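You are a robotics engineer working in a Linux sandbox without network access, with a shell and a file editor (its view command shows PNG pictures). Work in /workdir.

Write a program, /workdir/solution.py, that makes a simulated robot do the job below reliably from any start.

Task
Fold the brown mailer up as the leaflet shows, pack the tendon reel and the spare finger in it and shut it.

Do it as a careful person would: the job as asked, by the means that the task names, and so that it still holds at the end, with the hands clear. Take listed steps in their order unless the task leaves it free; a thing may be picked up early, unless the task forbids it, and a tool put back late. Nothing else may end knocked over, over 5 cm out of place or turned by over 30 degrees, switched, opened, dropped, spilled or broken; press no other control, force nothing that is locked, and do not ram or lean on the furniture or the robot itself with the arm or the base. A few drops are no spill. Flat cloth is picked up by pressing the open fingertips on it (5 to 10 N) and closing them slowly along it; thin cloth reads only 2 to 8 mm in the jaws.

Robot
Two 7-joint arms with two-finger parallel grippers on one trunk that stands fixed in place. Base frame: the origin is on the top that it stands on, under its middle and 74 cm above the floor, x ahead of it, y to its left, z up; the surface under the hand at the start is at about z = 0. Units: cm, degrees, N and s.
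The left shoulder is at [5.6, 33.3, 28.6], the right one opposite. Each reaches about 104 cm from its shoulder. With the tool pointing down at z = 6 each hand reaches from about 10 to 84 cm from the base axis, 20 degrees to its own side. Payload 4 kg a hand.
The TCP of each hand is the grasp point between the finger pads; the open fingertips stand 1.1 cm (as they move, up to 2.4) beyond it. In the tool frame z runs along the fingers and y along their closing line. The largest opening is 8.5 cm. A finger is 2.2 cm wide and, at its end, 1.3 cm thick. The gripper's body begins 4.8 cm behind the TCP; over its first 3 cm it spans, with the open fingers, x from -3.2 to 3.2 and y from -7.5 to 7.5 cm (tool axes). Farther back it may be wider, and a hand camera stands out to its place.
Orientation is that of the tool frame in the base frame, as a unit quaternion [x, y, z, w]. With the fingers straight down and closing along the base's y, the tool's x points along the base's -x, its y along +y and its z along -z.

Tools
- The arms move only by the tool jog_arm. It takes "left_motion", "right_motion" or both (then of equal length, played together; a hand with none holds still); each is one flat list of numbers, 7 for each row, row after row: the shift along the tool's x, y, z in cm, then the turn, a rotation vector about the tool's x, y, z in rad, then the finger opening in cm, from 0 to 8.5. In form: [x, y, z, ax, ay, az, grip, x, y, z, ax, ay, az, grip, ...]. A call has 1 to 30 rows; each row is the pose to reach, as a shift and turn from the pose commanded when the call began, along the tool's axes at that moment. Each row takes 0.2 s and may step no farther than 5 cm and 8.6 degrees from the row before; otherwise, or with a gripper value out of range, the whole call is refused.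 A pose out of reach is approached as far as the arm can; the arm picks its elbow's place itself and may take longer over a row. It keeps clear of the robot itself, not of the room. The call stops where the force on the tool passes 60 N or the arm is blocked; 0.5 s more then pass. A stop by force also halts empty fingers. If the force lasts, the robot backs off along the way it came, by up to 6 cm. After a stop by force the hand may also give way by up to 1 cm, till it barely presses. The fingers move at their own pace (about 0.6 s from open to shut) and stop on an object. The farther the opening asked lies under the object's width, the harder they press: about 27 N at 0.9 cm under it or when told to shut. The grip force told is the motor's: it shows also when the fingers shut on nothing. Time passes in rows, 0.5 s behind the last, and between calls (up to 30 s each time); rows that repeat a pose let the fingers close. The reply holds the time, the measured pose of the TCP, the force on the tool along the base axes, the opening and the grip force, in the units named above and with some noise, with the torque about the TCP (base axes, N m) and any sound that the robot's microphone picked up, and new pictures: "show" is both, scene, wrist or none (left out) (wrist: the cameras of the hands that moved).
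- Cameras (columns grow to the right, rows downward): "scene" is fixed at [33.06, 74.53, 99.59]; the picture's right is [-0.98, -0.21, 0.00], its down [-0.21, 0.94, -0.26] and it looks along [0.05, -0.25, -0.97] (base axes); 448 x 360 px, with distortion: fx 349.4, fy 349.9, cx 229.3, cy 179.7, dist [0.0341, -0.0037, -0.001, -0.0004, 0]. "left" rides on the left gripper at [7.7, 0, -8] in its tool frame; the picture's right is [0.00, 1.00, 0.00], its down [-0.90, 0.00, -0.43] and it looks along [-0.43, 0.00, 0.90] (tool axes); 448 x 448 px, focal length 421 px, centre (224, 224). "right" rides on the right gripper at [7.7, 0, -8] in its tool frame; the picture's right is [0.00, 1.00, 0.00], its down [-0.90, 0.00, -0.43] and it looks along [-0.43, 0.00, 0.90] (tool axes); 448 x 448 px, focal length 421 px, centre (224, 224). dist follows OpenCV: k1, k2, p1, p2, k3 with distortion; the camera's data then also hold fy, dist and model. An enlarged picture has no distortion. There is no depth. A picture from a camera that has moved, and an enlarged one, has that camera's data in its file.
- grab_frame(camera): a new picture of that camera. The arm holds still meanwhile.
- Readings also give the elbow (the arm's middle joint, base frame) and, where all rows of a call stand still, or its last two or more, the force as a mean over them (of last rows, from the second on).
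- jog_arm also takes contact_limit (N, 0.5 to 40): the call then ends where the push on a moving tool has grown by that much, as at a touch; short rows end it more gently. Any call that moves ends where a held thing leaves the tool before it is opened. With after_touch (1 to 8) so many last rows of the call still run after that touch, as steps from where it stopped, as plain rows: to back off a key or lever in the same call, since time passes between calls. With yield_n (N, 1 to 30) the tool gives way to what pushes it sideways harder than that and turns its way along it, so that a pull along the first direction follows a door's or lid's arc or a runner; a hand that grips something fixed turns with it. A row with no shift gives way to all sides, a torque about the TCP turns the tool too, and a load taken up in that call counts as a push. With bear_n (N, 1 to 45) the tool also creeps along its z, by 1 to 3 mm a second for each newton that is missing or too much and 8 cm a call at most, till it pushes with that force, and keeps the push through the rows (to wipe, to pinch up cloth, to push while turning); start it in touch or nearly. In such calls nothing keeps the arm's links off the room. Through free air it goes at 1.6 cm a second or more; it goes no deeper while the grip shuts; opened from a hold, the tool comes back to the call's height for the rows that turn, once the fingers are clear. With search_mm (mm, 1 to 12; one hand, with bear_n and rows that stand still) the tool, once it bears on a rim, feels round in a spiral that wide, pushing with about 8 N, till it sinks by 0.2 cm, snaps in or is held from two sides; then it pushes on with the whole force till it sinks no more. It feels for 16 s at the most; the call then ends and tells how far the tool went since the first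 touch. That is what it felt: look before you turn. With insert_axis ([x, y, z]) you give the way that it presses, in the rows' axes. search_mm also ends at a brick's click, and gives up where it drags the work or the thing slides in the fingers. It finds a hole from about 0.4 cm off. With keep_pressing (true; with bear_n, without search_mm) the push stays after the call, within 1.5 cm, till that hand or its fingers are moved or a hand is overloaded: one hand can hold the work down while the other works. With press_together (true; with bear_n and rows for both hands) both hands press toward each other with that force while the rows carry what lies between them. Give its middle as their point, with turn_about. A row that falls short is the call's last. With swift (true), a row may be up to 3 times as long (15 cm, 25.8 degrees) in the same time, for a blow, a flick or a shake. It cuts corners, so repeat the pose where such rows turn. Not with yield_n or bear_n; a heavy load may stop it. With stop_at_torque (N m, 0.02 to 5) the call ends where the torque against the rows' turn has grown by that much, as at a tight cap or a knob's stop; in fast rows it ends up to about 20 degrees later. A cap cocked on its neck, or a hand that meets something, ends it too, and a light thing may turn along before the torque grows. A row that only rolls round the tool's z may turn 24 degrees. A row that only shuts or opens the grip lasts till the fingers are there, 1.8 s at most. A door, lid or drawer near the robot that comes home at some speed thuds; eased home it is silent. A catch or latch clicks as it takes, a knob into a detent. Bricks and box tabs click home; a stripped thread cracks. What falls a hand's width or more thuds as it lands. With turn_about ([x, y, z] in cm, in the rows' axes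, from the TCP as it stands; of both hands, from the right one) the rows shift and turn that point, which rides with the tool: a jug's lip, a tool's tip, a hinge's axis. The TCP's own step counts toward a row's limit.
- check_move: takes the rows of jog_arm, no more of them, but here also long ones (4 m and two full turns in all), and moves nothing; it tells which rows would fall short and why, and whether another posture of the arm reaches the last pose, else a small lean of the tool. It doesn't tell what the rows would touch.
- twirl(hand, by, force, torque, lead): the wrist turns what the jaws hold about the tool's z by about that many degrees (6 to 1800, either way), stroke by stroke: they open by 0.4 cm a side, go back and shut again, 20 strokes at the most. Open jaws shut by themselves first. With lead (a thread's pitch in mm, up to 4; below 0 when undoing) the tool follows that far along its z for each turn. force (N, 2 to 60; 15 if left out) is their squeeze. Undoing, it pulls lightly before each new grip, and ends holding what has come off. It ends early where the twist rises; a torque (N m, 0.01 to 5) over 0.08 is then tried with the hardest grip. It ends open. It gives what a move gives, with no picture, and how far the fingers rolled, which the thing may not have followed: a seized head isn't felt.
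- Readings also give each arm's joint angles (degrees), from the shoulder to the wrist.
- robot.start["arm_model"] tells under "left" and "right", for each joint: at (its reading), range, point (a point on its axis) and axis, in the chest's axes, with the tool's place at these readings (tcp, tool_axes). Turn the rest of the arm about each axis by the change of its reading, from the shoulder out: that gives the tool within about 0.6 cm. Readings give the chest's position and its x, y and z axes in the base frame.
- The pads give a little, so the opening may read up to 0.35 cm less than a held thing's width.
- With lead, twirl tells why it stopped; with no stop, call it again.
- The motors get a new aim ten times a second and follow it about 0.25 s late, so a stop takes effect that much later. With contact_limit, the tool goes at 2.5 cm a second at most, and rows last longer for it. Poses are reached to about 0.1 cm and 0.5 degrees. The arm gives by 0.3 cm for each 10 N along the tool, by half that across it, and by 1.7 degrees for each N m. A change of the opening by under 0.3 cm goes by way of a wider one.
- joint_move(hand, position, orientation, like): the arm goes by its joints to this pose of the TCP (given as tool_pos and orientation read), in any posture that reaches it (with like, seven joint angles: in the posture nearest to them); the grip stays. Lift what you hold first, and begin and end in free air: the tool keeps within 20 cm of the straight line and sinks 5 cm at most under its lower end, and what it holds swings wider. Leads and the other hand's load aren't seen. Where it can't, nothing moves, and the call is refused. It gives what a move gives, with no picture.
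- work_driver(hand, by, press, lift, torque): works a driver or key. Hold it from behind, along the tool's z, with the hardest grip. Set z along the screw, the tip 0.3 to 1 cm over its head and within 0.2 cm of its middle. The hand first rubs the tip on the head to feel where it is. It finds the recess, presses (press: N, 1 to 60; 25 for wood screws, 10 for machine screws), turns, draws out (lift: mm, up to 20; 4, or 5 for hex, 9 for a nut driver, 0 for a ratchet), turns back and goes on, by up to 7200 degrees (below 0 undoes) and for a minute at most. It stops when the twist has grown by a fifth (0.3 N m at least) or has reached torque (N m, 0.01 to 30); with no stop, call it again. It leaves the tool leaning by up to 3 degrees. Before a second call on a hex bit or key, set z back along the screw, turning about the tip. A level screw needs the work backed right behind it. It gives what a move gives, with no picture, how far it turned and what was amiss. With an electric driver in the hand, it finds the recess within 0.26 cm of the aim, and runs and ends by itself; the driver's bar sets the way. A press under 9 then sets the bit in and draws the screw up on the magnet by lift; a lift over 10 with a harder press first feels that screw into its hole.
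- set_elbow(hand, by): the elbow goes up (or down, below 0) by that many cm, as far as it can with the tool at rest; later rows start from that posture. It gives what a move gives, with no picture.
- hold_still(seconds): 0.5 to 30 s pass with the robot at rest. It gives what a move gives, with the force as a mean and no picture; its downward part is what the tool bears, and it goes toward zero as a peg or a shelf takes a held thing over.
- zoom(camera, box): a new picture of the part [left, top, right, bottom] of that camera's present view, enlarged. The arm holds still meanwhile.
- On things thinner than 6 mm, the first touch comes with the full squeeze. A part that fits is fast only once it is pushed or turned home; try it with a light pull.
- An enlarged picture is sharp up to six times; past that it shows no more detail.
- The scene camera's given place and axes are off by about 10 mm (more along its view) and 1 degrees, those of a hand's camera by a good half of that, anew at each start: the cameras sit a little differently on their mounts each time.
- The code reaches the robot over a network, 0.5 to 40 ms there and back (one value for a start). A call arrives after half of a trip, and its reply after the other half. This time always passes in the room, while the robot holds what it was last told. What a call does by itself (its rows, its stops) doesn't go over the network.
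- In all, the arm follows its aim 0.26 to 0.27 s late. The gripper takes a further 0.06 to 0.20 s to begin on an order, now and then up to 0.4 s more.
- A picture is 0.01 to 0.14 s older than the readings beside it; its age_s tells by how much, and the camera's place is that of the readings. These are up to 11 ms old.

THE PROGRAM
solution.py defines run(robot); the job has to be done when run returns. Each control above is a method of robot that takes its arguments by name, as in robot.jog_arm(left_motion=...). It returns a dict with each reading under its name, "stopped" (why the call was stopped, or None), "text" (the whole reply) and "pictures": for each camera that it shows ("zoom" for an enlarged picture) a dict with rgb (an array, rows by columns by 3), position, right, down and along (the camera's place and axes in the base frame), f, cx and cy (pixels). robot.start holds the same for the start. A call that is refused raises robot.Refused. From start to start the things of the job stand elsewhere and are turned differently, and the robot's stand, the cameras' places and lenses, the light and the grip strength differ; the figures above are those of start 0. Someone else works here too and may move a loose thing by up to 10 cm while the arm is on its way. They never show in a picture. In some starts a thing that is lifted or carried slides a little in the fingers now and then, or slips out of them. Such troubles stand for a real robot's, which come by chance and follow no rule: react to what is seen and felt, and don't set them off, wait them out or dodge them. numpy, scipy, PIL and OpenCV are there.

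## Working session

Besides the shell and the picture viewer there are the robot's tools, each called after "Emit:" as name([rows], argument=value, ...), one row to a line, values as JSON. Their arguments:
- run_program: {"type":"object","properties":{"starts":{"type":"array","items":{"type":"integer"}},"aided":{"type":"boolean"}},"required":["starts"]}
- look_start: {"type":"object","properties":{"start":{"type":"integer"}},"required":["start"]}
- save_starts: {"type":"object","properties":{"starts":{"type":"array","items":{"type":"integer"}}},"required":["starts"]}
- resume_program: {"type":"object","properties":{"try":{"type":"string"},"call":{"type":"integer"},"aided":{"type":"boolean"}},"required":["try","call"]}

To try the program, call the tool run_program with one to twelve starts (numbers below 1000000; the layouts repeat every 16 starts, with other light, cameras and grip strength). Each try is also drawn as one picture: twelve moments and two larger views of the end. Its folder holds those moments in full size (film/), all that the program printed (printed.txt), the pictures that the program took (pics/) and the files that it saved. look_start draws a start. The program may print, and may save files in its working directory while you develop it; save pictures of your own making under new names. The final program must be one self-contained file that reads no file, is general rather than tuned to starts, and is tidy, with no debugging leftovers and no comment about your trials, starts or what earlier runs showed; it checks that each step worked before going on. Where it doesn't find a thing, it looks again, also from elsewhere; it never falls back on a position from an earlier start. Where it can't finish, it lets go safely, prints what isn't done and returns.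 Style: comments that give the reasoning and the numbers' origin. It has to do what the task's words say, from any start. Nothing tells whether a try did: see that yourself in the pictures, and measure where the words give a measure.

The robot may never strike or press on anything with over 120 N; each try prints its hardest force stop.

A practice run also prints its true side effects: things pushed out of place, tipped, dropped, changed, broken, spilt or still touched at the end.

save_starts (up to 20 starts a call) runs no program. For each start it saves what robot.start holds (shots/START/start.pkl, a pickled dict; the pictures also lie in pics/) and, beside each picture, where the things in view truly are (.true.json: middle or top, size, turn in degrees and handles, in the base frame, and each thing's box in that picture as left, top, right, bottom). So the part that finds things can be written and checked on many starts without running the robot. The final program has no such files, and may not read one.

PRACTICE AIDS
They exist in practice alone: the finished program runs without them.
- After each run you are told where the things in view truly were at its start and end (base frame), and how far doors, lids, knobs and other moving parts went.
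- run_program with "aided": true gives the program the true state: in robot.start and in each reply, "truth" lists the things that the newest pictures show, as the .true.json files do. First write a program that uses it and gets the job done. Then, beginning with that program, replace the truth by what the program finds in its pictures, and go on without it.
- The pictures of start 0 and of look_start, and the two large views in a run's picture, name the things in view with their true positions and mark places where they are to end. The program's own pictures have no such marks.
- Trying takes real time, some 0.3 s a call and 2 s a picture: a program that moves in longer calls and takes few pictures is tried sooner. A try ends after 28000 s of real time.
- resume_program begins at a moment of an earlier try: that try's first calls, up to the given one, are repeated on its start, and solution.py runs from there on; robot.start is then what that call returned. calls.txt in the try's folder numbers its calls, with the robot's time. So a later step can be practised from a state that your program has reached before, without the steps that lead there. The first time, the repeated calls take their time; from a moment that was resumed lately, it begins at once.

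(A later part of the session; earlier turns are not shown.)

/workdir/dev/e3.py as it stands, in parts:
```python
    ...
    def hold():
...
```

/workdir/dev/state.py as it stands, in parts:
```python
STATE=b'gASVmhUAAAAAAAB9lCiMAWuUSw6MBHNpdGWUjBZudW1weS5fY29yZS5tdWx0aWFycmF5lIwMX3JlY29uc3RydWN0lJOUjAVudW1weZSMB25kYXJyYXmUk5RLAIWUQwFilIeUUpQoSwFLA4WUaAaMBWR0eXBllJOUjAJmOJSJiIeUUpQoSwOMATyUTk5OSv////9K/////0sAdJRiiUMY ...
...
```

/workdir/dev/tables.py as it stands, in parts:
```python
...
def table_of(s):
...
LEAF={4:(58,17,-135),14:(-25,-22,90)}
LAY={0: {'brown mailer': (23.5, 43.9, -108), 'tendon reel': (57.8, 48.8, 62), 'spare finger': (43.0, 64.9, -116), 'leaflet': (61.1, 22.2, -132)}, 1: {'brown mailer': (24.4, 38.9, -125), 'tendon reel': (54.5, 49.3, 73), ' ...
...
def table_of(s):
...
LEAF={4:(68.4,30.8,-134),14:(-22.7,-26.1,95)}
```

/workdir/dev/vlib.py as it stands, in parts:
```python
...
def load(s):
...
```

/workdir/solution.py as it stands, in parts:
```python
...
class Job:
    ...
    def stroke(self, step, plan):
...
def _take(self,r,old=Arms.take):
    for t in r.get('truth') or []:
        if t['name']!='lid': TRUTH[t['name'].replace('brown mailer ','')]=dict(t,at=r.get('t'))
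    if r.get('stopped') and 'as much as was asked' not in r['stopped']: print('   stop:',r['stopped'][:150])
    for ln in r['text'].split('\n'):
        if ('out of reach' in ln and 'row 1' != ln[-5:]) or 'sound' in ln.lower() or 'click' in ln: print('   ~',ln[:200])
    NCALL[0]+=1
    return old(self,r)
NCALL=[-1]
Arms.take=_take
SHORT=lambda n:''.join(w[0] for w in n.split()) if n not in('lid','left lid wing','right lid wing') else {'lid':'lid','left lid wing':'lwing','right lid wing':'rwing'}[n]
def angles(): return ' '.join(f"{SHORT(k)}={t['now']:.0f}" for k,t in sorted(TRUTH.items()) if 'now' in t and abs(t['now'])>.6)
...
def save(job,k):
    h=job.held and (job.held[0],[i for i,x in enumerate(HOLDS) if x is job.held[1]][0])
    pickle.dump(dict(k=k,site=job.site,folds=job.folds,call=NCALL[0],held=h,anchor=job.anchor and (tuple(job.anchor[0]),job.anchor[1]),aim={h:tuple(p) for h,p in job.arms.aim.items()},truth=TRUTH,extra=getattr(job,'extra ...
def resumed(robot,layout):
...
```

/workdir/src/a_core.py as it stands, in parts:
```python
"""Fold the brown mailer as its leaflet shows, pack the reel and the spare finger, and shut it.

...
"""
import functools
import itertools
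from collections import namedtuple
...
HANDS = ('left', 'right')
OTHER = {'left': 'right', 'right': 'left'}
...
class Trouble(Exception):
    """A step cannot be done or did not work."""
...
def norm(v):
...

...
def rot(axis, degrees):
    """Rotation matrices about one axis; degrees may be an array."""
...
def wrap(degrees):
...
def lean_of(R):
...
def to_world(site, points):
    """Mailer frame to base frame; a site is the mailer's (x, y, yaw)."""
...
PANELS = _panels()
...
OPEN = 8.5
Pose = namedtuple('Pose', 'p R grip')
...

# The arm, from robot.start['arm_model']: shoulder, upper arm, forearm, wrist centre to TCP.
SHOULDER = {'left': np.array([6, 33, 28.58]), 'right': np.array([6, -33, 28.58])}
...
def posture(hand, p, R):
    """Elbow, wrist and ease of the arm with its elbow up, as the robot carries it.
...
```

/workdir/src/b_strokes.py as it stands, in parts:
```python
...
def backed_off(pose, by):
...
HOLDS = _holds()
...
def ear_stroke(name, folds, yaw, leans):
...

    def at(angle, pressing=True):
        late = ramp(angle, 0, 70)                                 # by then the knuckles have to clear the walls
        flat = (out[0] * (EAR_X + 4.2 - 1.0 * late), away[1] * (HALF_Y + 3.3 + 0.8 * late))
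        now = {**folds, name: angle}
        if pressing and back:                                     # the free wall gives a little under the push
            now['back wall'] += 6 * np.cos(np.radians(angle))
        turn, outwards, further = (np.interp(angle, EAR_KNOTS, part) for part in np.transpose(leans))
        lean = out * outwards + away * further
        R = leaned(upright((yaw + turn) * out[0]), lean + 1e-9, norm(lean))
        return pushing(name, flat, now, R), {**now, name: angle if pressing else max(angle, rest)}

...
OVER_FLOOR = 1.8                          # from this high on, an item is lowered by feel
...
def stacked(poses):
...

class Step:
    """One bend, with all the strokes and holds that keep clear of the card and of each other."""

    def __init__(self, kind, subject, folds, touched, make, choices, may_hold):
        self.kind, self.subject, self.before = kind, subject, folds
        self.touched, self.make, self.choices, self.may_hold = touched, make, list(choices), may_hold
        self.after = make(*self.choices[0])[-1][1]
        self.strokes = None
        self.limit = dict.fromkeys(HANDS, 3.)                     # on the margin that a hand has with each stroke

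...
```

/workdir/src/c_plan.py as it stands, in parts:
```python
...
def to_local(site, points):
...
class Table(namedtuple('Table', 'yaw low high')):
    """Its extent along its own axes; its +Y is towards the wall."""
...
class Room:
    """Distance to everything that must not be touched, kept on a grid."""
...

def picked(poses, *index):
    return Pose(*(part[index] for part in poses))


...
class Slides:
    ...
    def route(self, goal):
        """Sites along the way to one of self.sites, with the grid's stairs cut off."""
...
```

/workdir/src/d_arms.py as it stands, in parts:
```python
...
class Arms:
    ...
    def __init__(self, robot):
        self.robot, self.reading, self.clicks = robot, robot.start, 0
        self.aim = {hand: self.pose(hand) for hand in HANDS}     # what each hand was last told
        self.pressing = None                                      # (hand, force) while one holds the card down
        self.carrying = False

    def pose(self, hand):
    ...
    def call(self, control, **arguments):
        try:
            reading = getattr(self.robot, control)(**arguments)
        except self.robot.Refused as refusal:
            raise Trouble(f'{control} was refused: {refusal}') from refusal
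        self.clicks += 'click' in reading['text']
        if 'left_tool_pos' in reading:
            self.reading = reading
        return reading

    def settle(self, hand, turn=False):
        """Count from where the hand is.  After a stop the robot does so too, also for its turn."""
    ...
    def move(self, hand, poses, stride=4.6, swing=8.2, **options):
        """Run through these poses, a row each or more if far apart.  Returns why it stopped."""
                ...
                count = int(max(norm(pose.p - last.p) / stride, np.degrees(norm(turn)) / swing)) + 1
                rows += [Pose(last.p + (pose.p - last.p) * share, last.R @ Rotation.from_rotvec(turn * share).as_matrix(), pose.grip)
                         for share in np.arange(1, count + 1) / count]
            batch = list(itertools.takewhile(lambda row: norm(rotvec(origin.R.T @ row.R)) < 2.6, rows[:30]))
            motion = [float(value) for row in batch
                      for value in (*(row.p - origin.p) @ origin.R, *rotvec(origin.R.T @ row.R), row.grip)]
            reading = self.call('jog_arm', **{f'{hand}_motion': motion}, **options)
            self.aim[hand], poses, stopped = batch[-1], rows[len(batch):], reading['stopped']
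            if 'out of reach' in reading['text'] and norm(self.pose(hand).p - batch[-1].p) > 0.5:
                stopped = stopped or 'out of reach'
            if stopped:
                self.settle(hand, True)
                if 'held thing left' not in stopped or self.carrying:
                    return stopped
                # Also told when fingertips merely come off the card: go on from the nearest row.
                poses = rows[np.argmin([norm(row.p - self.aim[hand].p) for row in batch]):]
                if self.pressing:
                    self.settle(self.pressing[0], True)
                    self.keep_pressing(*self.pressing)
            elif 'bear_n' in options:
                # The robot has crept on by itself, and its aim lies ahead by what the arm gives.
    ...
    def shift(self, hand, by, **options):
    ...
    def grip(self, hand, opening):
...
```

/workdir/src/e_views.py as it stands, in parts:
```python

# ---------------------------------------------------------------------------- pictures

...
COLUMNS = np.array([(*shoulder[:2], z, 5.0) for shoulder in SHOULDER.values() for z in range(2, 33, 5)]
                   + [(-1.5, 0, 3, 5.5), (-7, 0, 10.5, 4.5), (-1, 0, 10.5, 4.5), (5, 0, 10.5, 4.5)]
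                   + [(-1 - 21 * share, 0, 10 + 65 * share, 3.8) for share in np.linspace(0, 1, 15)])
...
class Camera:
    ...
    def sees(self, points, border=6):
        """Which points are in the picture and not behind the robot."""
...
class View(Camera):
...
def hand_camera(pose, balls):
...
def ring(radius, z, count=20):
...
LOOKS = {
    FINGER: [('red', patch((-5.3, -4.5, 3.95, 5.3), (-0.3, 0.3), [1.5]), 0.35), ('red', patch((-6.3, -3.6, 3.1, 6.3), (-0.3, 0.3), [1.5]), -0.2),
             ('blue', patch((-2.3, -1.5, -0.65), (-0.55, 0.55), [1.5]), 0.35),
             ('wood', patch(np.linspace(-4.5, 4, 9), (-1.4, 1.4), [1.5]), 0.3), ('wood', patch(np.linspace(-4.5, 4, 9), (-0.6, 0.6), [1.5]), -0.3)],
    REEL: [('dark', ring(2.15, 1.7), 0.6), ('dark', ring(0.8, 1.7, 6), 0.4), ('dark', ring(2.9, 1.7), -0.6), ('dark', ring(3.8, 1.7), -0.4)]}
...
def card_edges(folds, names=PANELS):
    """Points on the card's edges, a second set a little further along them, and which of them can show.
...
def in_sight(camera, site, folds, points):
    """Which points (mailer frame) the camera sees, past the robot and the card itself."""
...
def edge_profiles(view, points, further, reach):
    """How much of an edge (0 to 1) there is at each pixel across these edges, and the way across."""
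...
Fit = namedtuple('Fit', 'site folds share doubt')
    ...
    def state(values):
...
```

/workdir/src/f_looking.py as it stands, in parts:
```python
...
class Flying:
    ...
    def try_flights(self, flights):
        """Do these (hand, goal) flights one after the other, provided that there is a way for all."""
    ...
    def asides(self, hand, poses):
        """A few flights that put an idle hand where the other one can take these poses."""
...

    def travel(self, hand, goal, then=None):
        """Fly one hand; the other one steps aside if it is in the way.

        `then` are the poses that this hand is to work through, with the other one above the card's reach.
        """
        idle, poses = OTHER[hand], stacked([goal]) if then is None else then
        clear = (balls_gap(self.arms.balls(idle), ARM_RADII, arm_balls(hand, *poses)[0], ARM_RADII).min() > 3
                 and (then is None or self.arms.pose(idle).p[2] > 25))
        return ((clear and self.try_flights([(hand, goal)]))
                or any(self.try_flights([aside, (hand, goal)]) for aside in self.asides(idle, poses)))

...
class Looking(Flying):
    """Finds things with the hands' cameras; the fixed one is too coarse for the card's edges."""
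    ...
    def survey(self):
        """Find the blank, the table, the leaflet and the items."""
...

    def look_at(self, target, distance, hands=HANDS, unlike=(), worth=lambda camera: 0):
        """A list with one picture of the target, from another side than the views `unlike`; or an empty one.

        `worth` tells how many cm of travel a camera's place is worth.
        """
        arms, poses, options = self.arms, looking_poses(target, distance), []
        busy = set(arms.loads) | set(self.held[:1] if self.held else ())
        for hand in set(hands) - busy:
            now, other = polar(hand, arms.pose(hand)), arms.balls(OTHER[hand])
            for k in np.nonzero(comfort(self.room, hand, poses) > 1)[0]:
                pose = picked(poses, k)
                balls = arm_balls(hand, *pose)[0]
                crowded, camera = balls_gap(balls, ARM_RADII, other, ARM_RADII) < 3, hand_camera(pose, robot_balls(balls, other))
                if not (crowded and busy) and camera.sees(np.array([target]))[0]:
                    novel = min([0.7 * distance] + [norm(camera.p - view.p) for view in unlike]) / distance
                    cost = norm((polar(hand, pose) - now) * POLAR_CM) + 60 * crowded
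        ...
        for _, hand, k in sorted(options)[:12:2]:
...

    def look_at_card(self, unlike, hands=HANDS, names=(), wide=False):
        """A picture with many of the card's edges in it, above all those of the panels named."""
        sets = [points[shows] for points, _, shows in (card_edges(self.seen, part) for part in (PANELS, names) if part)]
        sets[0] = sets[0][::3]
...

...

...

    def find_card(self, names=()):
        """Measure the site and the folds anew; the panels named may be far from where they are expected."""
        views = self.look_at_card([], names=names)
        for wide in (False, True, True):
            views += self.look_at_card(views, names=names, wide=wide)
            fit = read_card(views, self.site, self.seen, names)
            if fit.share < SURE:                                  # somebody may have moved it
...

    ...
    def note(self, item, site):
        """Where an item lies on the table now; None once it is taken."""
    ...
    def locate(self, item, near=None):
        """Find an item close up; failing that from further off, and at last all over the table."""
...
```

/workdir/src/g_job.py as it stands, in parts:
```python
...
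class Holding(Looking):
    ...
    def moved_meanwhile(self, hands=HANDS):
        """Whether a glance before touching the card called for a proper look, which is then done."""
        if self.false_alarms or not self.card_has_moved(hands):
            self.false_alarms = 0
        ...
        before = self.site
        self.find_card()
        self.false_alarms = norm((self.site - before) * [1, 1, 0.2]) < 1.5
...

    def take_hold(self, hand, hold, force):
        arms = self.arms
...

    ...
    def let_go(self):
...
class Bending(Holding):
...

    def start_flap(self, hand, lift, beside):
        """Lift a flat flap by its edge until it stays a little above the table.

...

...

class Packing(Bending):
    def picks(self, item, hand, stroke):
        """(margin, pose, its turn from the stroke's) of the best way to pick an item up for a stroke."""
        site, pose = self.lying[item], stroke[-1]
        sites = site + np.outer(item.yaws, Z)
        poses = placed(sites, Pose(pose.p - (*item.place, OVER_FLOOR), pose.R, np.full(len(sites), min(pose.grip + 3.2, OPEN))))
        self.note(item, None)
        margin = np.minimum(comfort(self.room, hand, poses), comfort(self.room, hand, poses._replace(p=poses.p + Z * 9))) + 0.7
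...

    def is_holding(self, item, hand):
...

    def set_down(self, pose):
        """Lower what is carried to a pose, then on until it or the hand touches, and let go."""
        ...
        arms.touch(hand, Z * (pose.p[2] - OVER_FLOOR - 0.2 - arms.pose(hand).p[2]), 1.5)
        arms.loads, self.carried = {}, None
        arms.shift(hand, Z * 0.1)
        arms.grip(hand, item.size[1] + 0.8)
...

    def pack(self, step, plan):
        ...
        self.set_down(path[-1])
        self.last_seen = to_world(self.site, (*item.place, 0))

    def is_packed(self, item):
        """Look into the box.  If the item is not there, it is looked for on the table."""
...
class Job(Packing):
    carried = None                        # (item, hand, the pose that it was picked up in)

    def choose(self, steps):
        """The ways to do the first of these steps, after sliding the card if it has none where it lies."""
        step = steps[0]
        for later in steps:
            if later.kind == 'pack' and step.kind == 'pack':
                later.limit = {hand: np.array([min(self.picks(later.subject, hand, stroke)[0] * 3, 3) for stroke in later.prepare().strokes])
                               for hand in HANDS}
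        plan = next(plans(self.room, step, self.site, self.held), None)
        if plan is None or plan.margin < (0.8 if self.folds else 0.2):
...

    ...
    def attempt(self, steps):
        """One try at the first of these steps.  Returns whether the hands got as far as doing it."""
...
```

```bash
cd /workdir; python - <<'E'
p='src/d_arms.py'; s=open(p).read()
s=s.replace("        self.carrying = False\n","        self.loads = {}                                           # of a hand that carries: balls (x, y, z, radius) in its frame\n")
s=s.replace("or self.carrying:","or hand in self.loads:")
open(p,'w').write(s)

p='src/c_plan.py'; s=open(p).read()
s=s.replace('''def picked(poses''','''def shifted(poses, by):
    return [pose._replace(p=pose.p + by) for pose in poses]


def picked(poses''')
open(p,'w').write(s)

p='src/e_views.py'; s=open(p).read()
s+='''

def family(names):
    """These panels and all that hang on them."""
    found = []
    for name, panel in PANELS.items():
        if name in names or panel.parent in found:
            found.append(name)
    return found


def scan_fold(views, site, folds, name):
    """The angle of one crease, out of all that it can have, at which most of its flaps' edges are seen."""
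    angles, scores = np.arange(-60 if 'back ear' in name or name == 'lid' else 0, 130, 3), []
    for angle in angles:
        now, score = {**folds, name: angle}, 0
        points, further, shows = card_edges(now, family([name]))
        for view in views:
            seen = shows & in_sight(view, site, now, points)
            if seen.any():
                profile = edge_profiles(view, to_world(site, points[seen]), to_world(site, further[seen]), 3)[0]
                score += (profile.max(1) - 0.5).sum()
        scores.append(score - abs(angle - folds.get(name, 0)) / 100)
    return float(angles[np.argmax(scores)])


SURE = 0.6                                # of the edges have to be found for a fit to count


def read_card(views, site, folds, names):
    fit = fit_card(views, site, folds)
    if not names:
        return fit
    folds = dict(fit.folds)
    for name in names:
        folds[name] = scan_fold(views, fit.site, folds, name) or 0.1
    return fit_card(views, fit.site, folds, 0.5)
'''
open(p,'w').write(s)

p='src/f_looking.py'; s=open(p).read()
s=s.replace("for part in (PANELS, names) if part)]","for part in (PANELS, family(names)) if part)]")
open(p,'w').write(s)

p='src/b_strokes.py'; s=open(p).read()
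s=s.replace('''    def __init__(self, kind, subject, folds, touched, make, choices, may_hold):
        self.kind, self.subject, self.before = kind, subject, folds
''','''    def __init__(self, kind, subject, folds, touched, make, choices, may_hold):
        self.kind, self.subject, self.before = kind, subject, folds
        self.title, self.goal = GOALS[kind](subject)
''')
s=s.replace('''class Step:
''','''# What each kind of step is called, and the least angles that it has to leave for the next ones to work.
GOALS = {'wall': lambda name: (f'raise the {name}', {name: 57} if name == 'front wall' else {name: 45, 'lid': -20}),
         'upright': lambda name: ('set the back wall upright', {name: 78, 'lid': -70}),
         'ear': lambda name: (f'fold in the {name}', {name: 72}),
         'side': lambda side: (f'raise the {side} side', {f'{side} outer wall': 28}),
         'roll': lambda side: (f'roll in and lock the {side} side', {f'{side} outer wall': 75}),
         'pack': lambda item: (f'pack the {item.name}', {}),
         'wing': lambda name: (f'bend the {name}', {name: 82}),
         'tuck': lambda name: (f'bend the {name}', {name: 35}),
         'shut': lambda name: ('shut the lid', {name: 82})}


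class Step:
''')
open(p,'w').write(s)

p='src/g_job.py'; s=open(p).read()
s=s.replace("        self.last_seen = to_world(self.site, (*item.place, 0))\n","")
s=s.replace("    carried = None                        # (item, hand, the pose that it was picked up in)\n\n","")
s=s.replace('''class Packing(Bending):
''','''class Packing(Bending):
    def __init__(self, robot):
        super().__init__(robot)
        self.carried = None               # (item, hand, the pose that it was picked up in)
        self.left_at = None               # where an item last left the jaws

''')
s=s.replace('''        arms.loads, self.carried = {}, None
        arms.shift(hand, Z * 0.1)''','''        arms.loads, self.carried, self.left_at = {}, None, arms.pose(hand).p
        arms.shift(hand, Z * 0.1)''')
s+='''
    def worked(self, step, clicked):
        """Look at what a try has done."""
        if step.kind == 'pack':
            if step.subject not in self.lying and self.is_packed(step.subject):
                return True
            self.find_card()
            self.locate(step.subject, self.lying.get(step.subject, self.left_at))
            return False
        self.find_card(list(step.goal))
        return all(self.seen.get(name, 0) >= least for name, least in step.goal.items()) and (clicked or step.kind != 'roll')

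    def back_off(self):
        """After a mishap: put down what is carried and take both hands off the card."""
        arms = self.arms
        for hand in HANDS:
            arms.settle(hand, True)
        if self.carried:
            item, hand, taken = self.carried
            self.left_at = arms.pose(hand).p
            if self.is_holding(item, hand) and self.travel(hand, taken._replace(p=taken.p + Z * 6)):
                self.set_down(taken._replace(p=taken.p + Z * OVER_FLOOR))
                self.note(item, self.left_at * [1, 1, 0])
            arms.loads, self.carried = {}, None
        for hand in HANDS:
            if arms.pose(hand).p[2] < 24 and not (self.held and self.held[0] == hand):
                arms.grip(hand, min(arms.pose(hand).grip + 2, OPEN))
                arms.move(hand, [backed_off(arms.aim[hand], 7)], stride=1.5)
        self.let_go()

    def do(self, steps):
        """Try the first of these steps until it is seen to have worked."""
        step, clicks = steps[0], self.arms.clicks
        for _ in range(6):
            try:
                if not self.attempt(steps):
                    continue
                why = 'it did not stay'
            except Trouble as trouble:
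                why = str(trouble)
                self.back_off()
            if self.worked(step, self.arms.clicks > clicks):
                self.folds = step.after
                return
            print(f'Trying again to {step.title}: {why}.')
        raise Trouble('it failed time and again')

    def withdraw(self):
        """Both hands empty, and well above the table."""
        self.let_go()
        for hand in HANDS:
            if self.arms.pose(hand).p[2] < 25:
                any(self.try_flights([aside]) for aside in self.asides(hand, stacked([self.arms.pose(OTHER[hand])])))


def run(robot):
    job, steps = Job(robot), leaflet_steps()
    try:
        job.survey()
        while steps:
            job.do(steps)
            steps.pop(0)
        job.withdraw()
        print('The mailer is folded, packed and shut.')
    except Trouble as trouble:
        print(f'Giving up: {trouble}. Not done:', '; '.join(step.title for step in steps) or 'taking the hands away')
        with contextlib.suppress(Trouble):
            job.back_off()
            job.withdraw()
'''
s=s.replace('''        step = steps[0]
        for later in steps:
            if later.kind == 'pack' and step.kind == 'pack':
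''','''        step = steps[0]
        if step.kind != 'pack':                                   # until then the items are in the way of some sites
            steps = list(itertools.takewhile(lambda later: later.kind != 'pack', steps))
        for later in steps:
            if later.kind == 'pack':
''')
open(p,'w').write(s)
p='src/a_core.py'; s=open(p).read()
s=s.replace("import functools\n","import contextlib\nimport functools\n")
open(p,'w').write(s)
E
cat > dev/log.py <<'E'

# ======================= development logging (works aided and unaided) =======================
import pickle,os,time,sys,traceback,base64
np.set_printoptions(precision=2,suppress=True,linewidth=200)
TRUTH={}; NCALL=[-1]; REC=[]; T0=time.time(); JOB=[None]; TAG=['survey']; LOGF=open('log.txt','w')
CHEAT=globals().get('CHEAT',False); STATE=globals().get('STATE'); SAVE=globals().get('SAVE',True)
def log(*a): print(f'{JOB[0].arms.reading["t"]:4.0f}s c{NCALL[0]}',*a,file=LOGF,flush=True)
def note_truth(r):
    for t in r.get('truth') or []:
        if t['name']!='lid': TRUTH[t['name'].replace('brown mailer ','')]=t
def wrapm(cls,name):
    def deco(f):
        old=getattr(cls,name); setattr(cls,name,lambda self,*a,**k:f(old,self,*a,**k))
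    return deco
@wrapm(Arms,'call')
def _(old,self,control,**k):
    NCALL[0]+=1; r=old(self,control,**k); note_truth(r)
    if r.get('stopped') and 'as much as was asked' not in r['stopped']: log('   stop:',r['stopped'][:110])
    for ln in r['text'].split('\n'):
        if control=='jog_arm' and ('out of reach' in ln or 'sound' in ln.lower()): log('   ~',ln[:130])
    return r
SHORT=lambda n:''.join(w[0] for w in n.split()) if n not in('lid','left lid wing','right lid wing') else {'lid':'lid','left lid wing':'lwing','right lid wing':'rwing'}[n]
def tfolds(): return {k:t['now'] for k,t in TRUTH.items() if k in PANELS and 'now' in t}
def tsite(n): t=TRUTH[n]; return np.array([*t['centre'][:2],t['yaw']],float)
def serr(site,n='brown mailer'):
    if n not in TRUTH: return np.zeros(3)
    t=tsite(n); return np.r_[to_local(t,site*[1,1,0])[:2],wrap(site[2]-t[2])].round(1)+0.
@wrapm(Looking,'view')
def _(old,self,hand):
    v=old(self,hand)
    if SAVE and TAG[0]!='survey':
        REC.append(dict(tag=TAG[0],call=NCALL[0],hand=hand,p=v.p,R=v.R,f=v.f,centre=v.centre,balls=v.balls,png=cv2.imencode('.png',v.rgb)[1],
                    error=v.lens.error.copy(),wood=v.lens.wood,site=self.site.copy(),seen=dict(self.seen),truth={k:(t.get('now'),t.get('centre'),t.get('yaw')) for k,t in TRUTH.items()}))
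        pickle.dump(REC[-1],open('rec.pkl','ab')); REC.clear()
    return v
@wrapm(Looking,'survey')
def _(old,self):
    JOB[0]=self; note_truth(self.arms.robot.start); old(self)
    log('survey',self.site,serr(self.site),self.room.table,self.room.leaflet,[(s,serr(s,i.name)) for i,s in self.lying.items()],[l.error for l in self.lenses.values()]); TAG[0]='x'
FITS=[]
_rc=read_card
def read_card(*a): FITS.append(_rc(*a)); return FITS[-1]
NF=[0]
@wrapm(Looking,'find_card')
def _(old,self,names=()):
    NF[0]+=1; was,TAG[0]=TAG[0],('find',NF[0],tuple(names)); FITS.clear(); before=self.site; fail=None
    try: old(self,names)
    except Trouble as t: fail=t
    TAG[0]=was; T=tfolds(); e=serr(self.site)
    log(f'  find{NF[0]}','prior',serr(before),'err',e,' '.join(f'{f.share:.2f}/{f.doubt:.2f}' for f in FITS),' '.join(f'{SHORT(k)}={v:.0f}'+(f'({T[k]:.0f})' if k in T else '') for k,v in self.seen.items() if k in names or abs(v-T.get(k,v))>6 or (not T and names)),fail or '')
    if CHEAT:
        if fail or norm(e*[1,1,.2])>.45: log('  CHEAT site'); self.site=tsite('brown mailer')
        self.seen={k:T.get(k,v) or .1 for k,v in self.seen.items()}
    elif fail: raise fail
_fc=fit_card
def fit_card(*a,**k): LASTFIT[:]=[_fc(*a,**k)]; return LASTFIT[0]
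LASTFIT=[]
@wrapm(Looking,'card_has_moved')
def _(old,self,*a):
    NF[0]+=1; was,TAG[0]=TAG[0],('glance',NF[0],()); r=old(self,*a); TAG[0]=was; f=LASTFIT[0]
    log(f'  glance{NF[0]}','prior',serr(self.site),'fit',serr(f.site),f'{f.share:.2f}/{f.doubt:.2f}','ALARM' if r else '')
    return norm(serr(self.site)*[1,1,.2])>.6 if CHEAT else r
_fi=find_item
def find_item(views,item,*a):
    r=_fi(views,item,*a)
    if TAG[0]!='survey': log('  item',item.name,r[0],f'{r[1]:.2f}',serr(r[0],item.name))
    return r
@wrapm(Holding,'slide')
def _(old,self,route): log('  slide',len(route),route[0],route[-1]); old(self,route)
@wrapm(Holding,'take_hold')
def _(old,self,hand,hold,force):
    old(self,hand,hold,force); H=hold.pose; log('  hold',hand,hold.kind,(H.p+H.R[:,2]*2).round(1),f'lean {lean_of(H.R):.0f} g {self.arms.pose(hand).grip:.2f}')
@wrapm(Bending,'start_flap')
def _(old,self,*a):
    r=old(self,*a)
    if r is None: log('  flap slipped')
    return r
@wrapm(Bending,'bend')
def _(old,self,step,plan):
    R=plan.stroke[2].R; log('  bend',plan.worker,f'm {plan.margin:.1f}','axis',-R[:,2].round(1),'cam',R[:,0].round(1),'tip',(plan.stroke[2].p+R[:,2]*2.4).round(1)); old(self,step,plan)
@wrapm(Packing,'set_down')
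def _(old,self,pose):
    old(self,pose); log('  set down tcp z',self.left_at[2].round(2))
@wrapm(Job,'attempt')
def _(old,self,steps):
    try: return old(self,steps)
    except Trouble as t: log('  TROUBLE',t); raise
@wrapm(Job,'worked')
def _(old,self,step,clicked):
    r=old(self,step,clicked)
    if step.kind=='pack' and step.subject.name in TRUTH: t=TRUTH[step.subject.name]; log('  in box',to_local(tsite('brown mailer'),t['centre']),wrap(t['yaw']-tsite('brown mailer')[2]))
    if not r: log('  NOT DONE')
    return r
@wrapm(Job,'do')
def _(old,self,steps):
    k=17-len(steps); h=self.held and (self.held[0],[i for i,x in enumerate(HOLDS) if x is self.held[1]][0])
    pickle.dump(dict(k=k,call=NCALL[0],site=self.site,folds=self.folds,seen=self.seen,held=h,anchor=self.anchor and (tuple(self.anchor[0]),self.anchor[1]),aim={h:tuple(p) for h,p in self.arms.aim.items()},
        table=tuple(self.room.table),leaflet=self.room.leaflet,lying={i.name:s for i,s in self.lying.items()},lens={h:(l.error,l.wood) for h,l in self.lenses.items()},pressing=self.arms.pressing,truth=TRUTH,
        reading={k:v for k,v in self.arms.reading.items() if k not in('pictures','truth','text','arm_model')}),open(f'state{k}.pkl','wb'))
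    log(f'== {k} {steps[0].title} [{time.time()-T0:.0f}s]',self.site.round(1))
    if k>=globals().get('LAST',99): raise Trouble('dev stop')
    old(self,steps)
if STATE:
    D=pickle.loads(base64.b64decode(STATE)); _ls=leaflet_steps
    def leaflet_steps(): return _ls()[D['k']:]
    @wrapm(Arms,'__init__')
    def _(old,self,robot):
        if 'left_tool_pos' not in robot.start: robot.start.update(D['reading'])
        old(self,robot)
    def _resume(j):
        JOB[0]=j; TAG[0]='x'; TRUTH.update(D['truth']); NCALL[0]=D['call']; j.room=Room(Table(*D['table']),D['leaflet']); j.site,j.folds,j.seen=D['site'],D['folds'],D['seen']
        for i in LOOKS: j.note(i,D['lying'].get(i.name))
        j.held=D['held'] and (D['held'][0],HOLDS[D['held'][1]]); j.anchor=D['anchor'] and (Pose(*D['anchor'][0]),D['anchor'][1]); j.arms.pressing=D['pressing']
        j.arms.aim={h:Pose(*p) for h,p in D['aim'].items()}
        for h,l in j.lenses.items(): l.error,l.wood=D['lens'][h]
    Looking.survey=_resume
_run=run
def run(robot):
    try: _run(robot)
    except Exception: traceback.print_exc(file=LOGF); LOGF.flush(); print('CRASH',traceback.format_exc()[-300:])
    log('end',f'[{time.time()-T0:.0f}s]',' '.join(f'{SHORT(k)}={v:.0f}' for k,v in tfolds().items()))
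E
cat > build <<'E'
#!/bin/sh
# ./build [FLAG=value ...] : src parts + development logging;  ./build final : the program alone
if [ "$1" = final ]; then cat src/[a-g]_*.py > solution.py
else { cat src/[a-g]_*.py; for a in "$@"; do case "$a" in *.py) cat "$a";; *) echo "$a";; esac; done; cat dev/log.py; } > solution.py; fi
python -m py_compile solution.py
E
cat > rs <<'E'
#!/bin/sh
# ./rs runs/033_start2 k [flags] : build with the state saved before step k; prints the call to resume from
python - "$1" "$2" <<'EOP'
import sys,base64,pickle
b=open(f'{sys.argv[1]}/state{sys.argv[2]}.pkl','rb').read(); print('resume',sys.argv[1].split('/')[-1],'call',pickle.loads(b)['call'])
open('/workdir/dev/state.py','w').write(f'STATE={base64.b64encode(b)!r}\n')
EOP
shift; shift; ./build dev/state.py "$@"
E
./build CHEAT=True; grep -n "Refused" -r runs/06*/ 2>/dev/null | head -3; python -m pyflakes solution.py 2>&1 | head
```

```text
runs/062_start2/printed.txt:18:    raise Refused(got["refused"])
runs/062_start2/printed.txt:19:Refused: row 1 steps farther than a row can; nothing moved
python3.13: No module named pyflakes
```

```bash
cd /workdir; cat > dev/mock.py <<'E'
import sys,glob,os,pickle,time
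os.makedirs('/tmp/mock',exist_ok=True); S=int(sys.argv[1]); os.makedirs(f'/tmp/mock/{S}',exist_ok=True); os.chdir(f'/tmp/mock/{S}')
for f in sorted(glob.glob('/workdir/src/[a-g]_*.py'))+['/workdir/dev/tables.py']: exec(compile(open(f).read(),f,'exec'))
rng=np.random.default_rng(S); L={k:np.array(v,float) for k,v in LAY[S%16].items()}; L.setdefault('leaflet',np.array(LEAF.get(S%16,(0,0,0)),float))
class Robot:
    class Refused(Exception): pass
    def __init__(s):
        st=pickle.load(open(f'/workdir/shots/{S%16}/start.pkl','rb')); s.t=0
        s.P={h:Pose(np.array(st[h+'_tool_pos'])+[0,0,15],Rotation.from_quat(st[h+'_orientation']).as_matrix(),8.5) for h in HANDS}; s.start=s.read()
    def read(s,stopped=None):
        r=dict(t=s.t,stopped=stopped,text='click')
        for h,P in s.P.items(): r|={h+'_tool_pos':P.p,h+'_orientation':Rotation.from_matrix(P.R).as_quat(),h+'_grip_width':P.grip,h+'_wrist_force':[0,0,0],h+'_wrist_torque':[0,0,0],h+'_elbow':posture(h,P.p,P.R)[0]}
        return r
    def jog_arm(s,**k):
        h=[h for h in HANDS if h+'_motion' in k][0]; rows=np.reshape(k[h+'_motion'],(-1,7)); P=JOB[0].arms.aim[h]; r=rows[-1]; s.t+=.5+.2*len(rows); stop=None; d=P.R@r[:3]
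        assert len(rows)<=30 and 0<=rows[:,6].min() and rows[:,6].max()<=8.5
        if k.get('contact_limit',9)<3: d=d*.55; stop='touch as much as was asked'
        if 'bear_n' in k: w=P.R@k['insert_axis']; d=d-w*k['bear_n']*(.015+.015*(w@P.R[:,2])**2)
        g={3.8:5,.6:1.8}.get(round(r[6],3),max(r[6],.23))
        s.P[h]=Pose(P.p+d,P.R@Rotation.from_rotvec(r[3:6]).as_matrix(),g); return s.read(stop)
def view(self,hand): return hand_camera(self.arms.pose(hand),COLUMNS)
Looking.view=view
def survey(j):
    j.room=Room(table_of(S),L['leaflet']); j.site=L['brown mailer']+(S>15)*rng.normal(size=3)*[2,2,3]
    for i in LOOKS: j.note(i,L[i.name]+(S>15)*rng.normal(size=3)*[2,2,20])
    c=[]
    for h in HANDS*3: c+=j.look_at_card(c,[h])
    print('calibration views',len(c),file=LOGF)
    for i in LOOKS: j.locate(i)
Looking.survey=survey
def read_card(v,site,folds,names): return Fit(site+(S>15)*rng.normal(size=3)*[.3,.3,1],folds,1.*bool(v),.1)
def fit_card(v,site,folds): return Fit(site,folds,1.,.1)
def find_item(v,item,table,near): return np.array([*near[:2],near[2] if table else 0]),1.
Holding.even_out=lambda *a:None
Bending.start_flap=lambda self,h,lift,b:b.p-rot(Z,self.site[2])@lift.out*1.3
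SAVE=False
exec(compile(open('/workdir/dev/log.py').read(),'log.py','exec'))
print(S,end=' '); run(Robot()); print('  ',f'{time.time()-T0:.0f}s cpu, sim {JOB[0].arms.reading["t"]:.0f}s, calls {NCALL[0]}')
E
export OMP_NUM_THREADS=1; python dev/mock.py 0 & python dev/mock.py 14; wait; tail -n 30 /tmp/mock/0/log.txt | cut -c1-170
```

```text
0 CRASH ^^^^^^^^^^^^^^^^^^^^^^^^^^^^^^^^^^^^^^^^^^^^^^^^^^^^^^
  File "/workdir/src/e_views.py", line 178, in match
    fit += weight / len(points) * layer(kind, z)[i:i + size, j:j + size]
                                  ~~~~~~~~~~~~~~^^^^^^^^^^^^^^^^^^^^^^^^
IndexError: invalid index to scalar variable.

   9s cpu, sim 47s, calls 15
14 CRASH ^^^^^^^^^^^^^^^^^^^^^^^^^^^^^^^^^^^^^^^^^^^^^^^^^^^^^^
  File "/workdir/src/e_views.py", line 178, in match
    fit += weight / len(points) * layer(kind, z)[i:i + size, j:j + size]
                                  ~~~~~~~~~~~~~~^^^^^^^^^^^^^^^^^^^^^^^^
IndexError: invalid index to scalar variable.

   9s cpu, sim 44s, calls 14
    ~~~~~~^^^^^^^
  File "log.py", line 13, in <lambda>
    return r
    
  File "log.py", line 102, in _
  File "/workdir/src/g_job.py", line 413, in do
    if self.worked(step, self.arms.clicks > clicks):
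       ~~~~~~~~~~~^^^^^^^^^^^^^^^^^^^^^^^^^^^^^^^^^
  File "log.py", line 13, in <lambda>
    return r
    
  File "log.py", line 90, in _
  File "/workdir/src/g_job.py", line 381, in worked
    self.find_card(list(step.goal))
    ~~~~~~~~~~~~~~^^^^^^^^^^^^^^^^^
  File "log.py", line 13, in <lambda>
    return r
    
  File "log.py", line 47, in _
  File "/workdir/src/f_looking.py", line 172, in find_card
    site = find(views, card_pattern(self.seen), self.room.table, self.site, (self.site[2], 40))[0]
           ~~~~^^^^^^^^^^^^^^^^^^^^^^^^^^^^^^^^^^^^^^^^^^^^^^^^^^^^^^^^^^^^^^^^^^^^^^^^^^^^^^^^
  File "/workdir/src/e_views.py", line 192, in find
    site, _ = match(views, pattern, grid, yaws, table is None or table.depth(grid) > 1)
              ~~~~~^^^^^^^^^^^^^^^^^^^^^^^^^^^^^^^^^^^^^^^^^^^^^^^^^^^^^^^^^^^^^^^^^^^^
  File "/workdir/src/e_views.py", line 178, in match
    fit += weight / len(points) * layer(kind, z)[i:i + size, j:j + size]
                                  ~~~~~~~~~~~~~~^^^^^^^^^^^^^^^^^^^^^^^^
IndexError: invalid index to scalar variable.
  47s c15 end [9s] 
```

```bash
cd /workdir; head -n 9 /tmp/mock/0/log.txt | cut -c1-250;  head -n 9 /tmp/mock/14/log.txt | cut -c1-250
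```

```text
calibration views 6
  19s c7 survey [  23.5   43.9 -108. ] [0. 0. 0.] Table(yaw=-135, low=array([-85.5, -26. ]), high=array([34.5, 44. ])) [  61.1   22.2 -132. ] [(array([  43. ,   64.9, -116. ]), array([0., 0., 0.])), (array([57.8, 48.8, 62. ]), array([0., 0., 0.]))] [
  19s c7 == 0 raise the front wall [6s] [  23.5   43.9 -108. ]
  33s c10   glance1 prior [0. 0. 0.] fit [0. 0. 0.] 1.00/0.10 
  38s c13   hold right base [-1.9  5.   0.7] lean 35 g 6.30
  38s c13   bend left m 2.4 axis [-0.2 -0.   1. ] cam [ 0. -1.  0.] tip [ -4.8 -12.2   0.2]
Traceback (most recent call last):
  File "log.py", line 119, in run
  File "/workdir/src/g_job.py", line 432, in run
calibration views 6
  22s c7 survey [ 19. -21.  99.] [0. 0. 0.] Table(yaw=90, low=array([-62., -31.]), high=array([58., 39.])) [-22.7 -26.1  95. ] [(array([  19.8,  -55.6, -101. ]), array([0., 0., 0.])), (array([ 28. , -43.8,  81. ]), array([0., 0., 0.]))] [array([0., 0
  22s c7 == 0 raise the front wall [6s] [ 19. -21.  99.]
  30s c9   glance1 prior [0. 0. 0.] fit [0. 0. 0.] 1.00/0.10 
  35s c12   hold left base [3.5 1.9 0.7] lean 35 g 6.30
  35s c12   bend right m 1.5 axis [ 0.2 -0.   1. ] cam [ 0. -1. -0.] tip [  4.8 -12.2   0.2]
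Traceback (most recent call last):
  File "log.py", line 119, in run
  File "/workdir/src/g_job.py", line 432, in run
```

```bash
cd /workdir; python - <<'E'
s=open('dev/mock.py').read()
s=s.replace("print(S,end=' ')","""@wrapm(Looking,'look_at')
def _(old,self,*a,**k):
    t=time.time(); NT[0]=0; r=old(self,*a,**k)
    if not r or NT[0]>1 or time.time()-t>3: log('   look',a[1],len(r),'tries',NT[0],f'{time.time()-t:.1f}s')
    return r
NT=[0]
@wrapm(Flying,'try_flights')
def _(old,self,f):
    NT[0]+=1; return old(self,f)
print(S,end=' ')""")
open('dev/mock.py','w').write(s)
E
python dev/mock.py 0 >/dev/null; grep look /tmp/mock/0/log.txt | head
```

```text
  47s c15    look 46 0 tries 0 0.1s
  47s c15    look 38 0 tries 0 0.1s
  47s c15    look 55 0 tries 0 0.1s
  47s c15    look 46 0 tries 0 0.1s
  47s c15    look 38 0 tries 0 0.1s
  47s c15    look 55 0 tries 0 0.1s
  File "/workdir/src/f_looking.py", line 172, in find_card
```

```bash
cd /workdir; python - <<'E'
p='src/f_looking.py'; s=open(p).read()
s=s.replace("unlike=(), worth=lambda camera: 0):","unlike=(), worth=None):")
s=s.replace('''        `worth` tells how many cm of travel a camera's place is worth.
        """
''','''        `worth` tells how many cm of travel a camera's place is worth.
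        """
        worth = worth or (lambda camera: 300 * camera.sees(target + ring(5, 0)).mean())
''')
s=s.replace("if not (crowded and busy) and camera.sees(np.array([target]))[0]:","if not (crowded and busy):")
s=s.replace('''        views = self.look_at_card([], names=names)
        for wide in (False, True, True):
            views += self.look_at_card(views, names=names, wide=wide)
''','''        self.rise()
        views = self.look_at_card([], names=names)
        for wide in (False, True, True):
            views += self.look_at_card(views, names=names, wide=wide)
            if not views:
                continue
''')
s=s.replace('''    def travel(self''','''    def rise(self):
        """Take the free hands well above the card, unless the other one is busy."""
        for hand in HANDS:
            if not (self.held or self.arms.loads) and self.arms.pose(hand).p[2] < 24:
                any(self.try_flights([aside]) for aside in self.asides(hand, stacked([self.arms.pose(OTHER[hand])])))

    def travel(self''')
open(p,'w').write(s)
p='src/g_job.py'; s=open(p).read()
a=s.index("\n    def withdraw"); b=s.index("\n\ndef run")
s=s[:a]+s[b:]
s=s.replace("        job.withdraw()\n        print","        job.rise()\n        print").replace("job.withdraw()","job.rise()")
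s=s.replace('''        self.find_card(list(step.goal))
''','''        if self.held and self.held[1].kind != 'pinch':            # that one serves for many steps, and hides little
            self.let_go()
        self.find_card(list(step.goal))
''')
open(p,'w').write(s)
E
export OMP_NUM_THREADS=1; python dev/mock.py 0 & python dev/mock.py 14; wait; grep -v "glance\|find\|hold" /tmp/mock/0/log.txt | cut -c1-130
```

```text
0 The mailer is folded, packed and shut.
   179s cpu, sim 619s, calls 242
14 The mailer is folded, packed and shut.
   181s cpu, sim 581s, calls 231
calibration views 6
  19s c7 survey [  23.5   43.9 -108. ] [0. 0. 0.] Table(yaw=-135, low=array([-85.5, -26. ]), high=array([34.5, 44. ])) [  61.1   2
  19s c7 == 0 raise the front wall [5s] [  23.5   43.9 -108. ]
  38s c13   bend left m 2.4 axis [-0.2 -0.   1. ] cam [ 0. -1.  0.] tip [ -4.8 -12.2   0.2]
  59s c22 == 1 raise the back wall [11s] [  23.5   43.9 -108. ]
  71s c27   bend left m 1.7 axis [-0.5 -0.   0.9] cam [ 0. -1.  0.] tip [ 4.4 27.8  0.3]
  96s c35 == 2 set the back wall upright [16s] [  23.5   43.9 -108. ]
 111s c41   bend left m 1.8 axis [-0.   0.3  1. ] cam [1. 0. 0.] tip [-4.  11.4 16.2]
 150s c53 == 3 fold in the left back ear [21s] [  23.5   43.9 -108. ]
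 150s c53   slide 10 [  23.5   43.9 -108. ] [ 23.5  52.9 -78. ]
 182s c67   bend left m 2.5 axis [-0.8  0.1  0.6] cam [-0.6  0.  -0.8] tip [-10.2   9.4   3.7]
 196s c72 == 4 fold in the left front ear [65s] [ 23.5  52.9 -78. ]
 201s c73   bend left m 1.8 axis [-0. -0.  1.] cam [-0.9  0.5  0. ] tip [-12.6  -6.8   3. ]
 213s c77 == 5 fold in the right back ear [68s] [ 23.5  52.9 -78. ]
 216s c79   slide 25 [ 23.5  52.9 -78. ] [32.5 31.9 42. ]
 265s c100   bend left m 2.3 axis [0.7 0.2 0.6] cam [ 0.7 -0.4 -0.6] tip [10.4  9.4  3.3]
 279s c105 == 6 fold in the right front ear [87s] [32.5 31.9 42. ]
 284s c106   bend left m 2.1 axis [-0. -0.  1.] cam [0.5 0.9 0. ] tip [13.  -6.6  3.1]
 296s c110 == 7 raise the right side [89s] [32.5 31.9 42. ]
 304s c112   bend left m 2.1 axis [ 0.3 -0.   1. ] cam [ 0. -1. -0.] tip [17.4  2.4 -0.8]
 323s c119 == 8 roll in and lock the right side [91s] [32.5 31.9 42. ]
 325s c120   bend left m 2.1 axis [-0. -0.  1.] cam [ 0. -1.  0.] tip [18.4  1.2  7.7]
 340s c125 == 9 raise the left side [93s] [32.5 31.9 42. ]
 355s c131   bend right m 1.2 axis [-0.3 -0.   1. ] cam [0. 1. 0.] tip [-17.4  -2.4  -0.8]
 374s c138 == 10 roll in and lock the left side [94s] [32.5 31.9 42. ]
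 376s c139   bend right m 2.1 axis [-0.  -0.2  1. ] cam [0.  1.  0.2] tip [-18.4   2.3   8. ]
 390s c144 == 11 pack the tendon reel [96s] [32.5 31.9 42. ]
 398s c147   item tendon reel [57.8 48.8 62. ] 1.00 [0. 0. 0.]
 415s c158   set down tcp z 3.32
 417s c159   item tendon reel [32.17 33.76  0.  ] 1.00 [0. 0. 0.]
 417s c159 == 12 pack the spare finger [101s] [32.5 31.9 42. ]
 420s c160   item spare finger [  43.    64.9 -116. ] 1.00 [0. 0. 0.]
 438s c171   set down tcp z 4.03
 440s c172   item spare finger [33.91 30.34  0.  ] 1.00 [0. 0. 0.]
 440s c172 == 13 bend the left lid wing [103s] [32.5 31.9 42. ]
 440s c172   slide 31 [32.5 31.9 42. ] [ 38.5  61.9 182. ]
 483s c188   bend left m 1.5 axis [-0.4 -0.1  0.9] cam [0.5 0.8 0.3] tip [-13.5  10.9   7.6]
 505s c197 == 14 bend the right lid wing [155s] [ 38.5  61.9 182. ]
 515s c201   bend left m 1.8 axis [ 0.6 -0.4  0.7] cam [-0.  -0.9 -0.4] tip [13.  11.6  8. ]
 536s c210 == 15 bend the tuck flap [157s] [ 38.5  61.9 182. ]
 542s c212   bend left m 2.7 axis [-0.   0.7  0.7] cam [-1.  0. -0.] tip [-2.5 14.9 14.5]
 558s c218 == 16 shut the lid [160s] [ 38.5  61.9 182. ]
 558s c218   slide 19 [ 38.5  61.9 182. ] [32.5 49.9 92. ]
 592s c232   bend left m 2.6 axis [0.3 0.7 0.7] cam [ 0.9 -0.2 -0.2] tip [ 1.   8.7 14.4]
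 619s c242 end [179s] 
```

```bash
cd /workdir; ./build CHEAT=True
```

```text
(no output)
```

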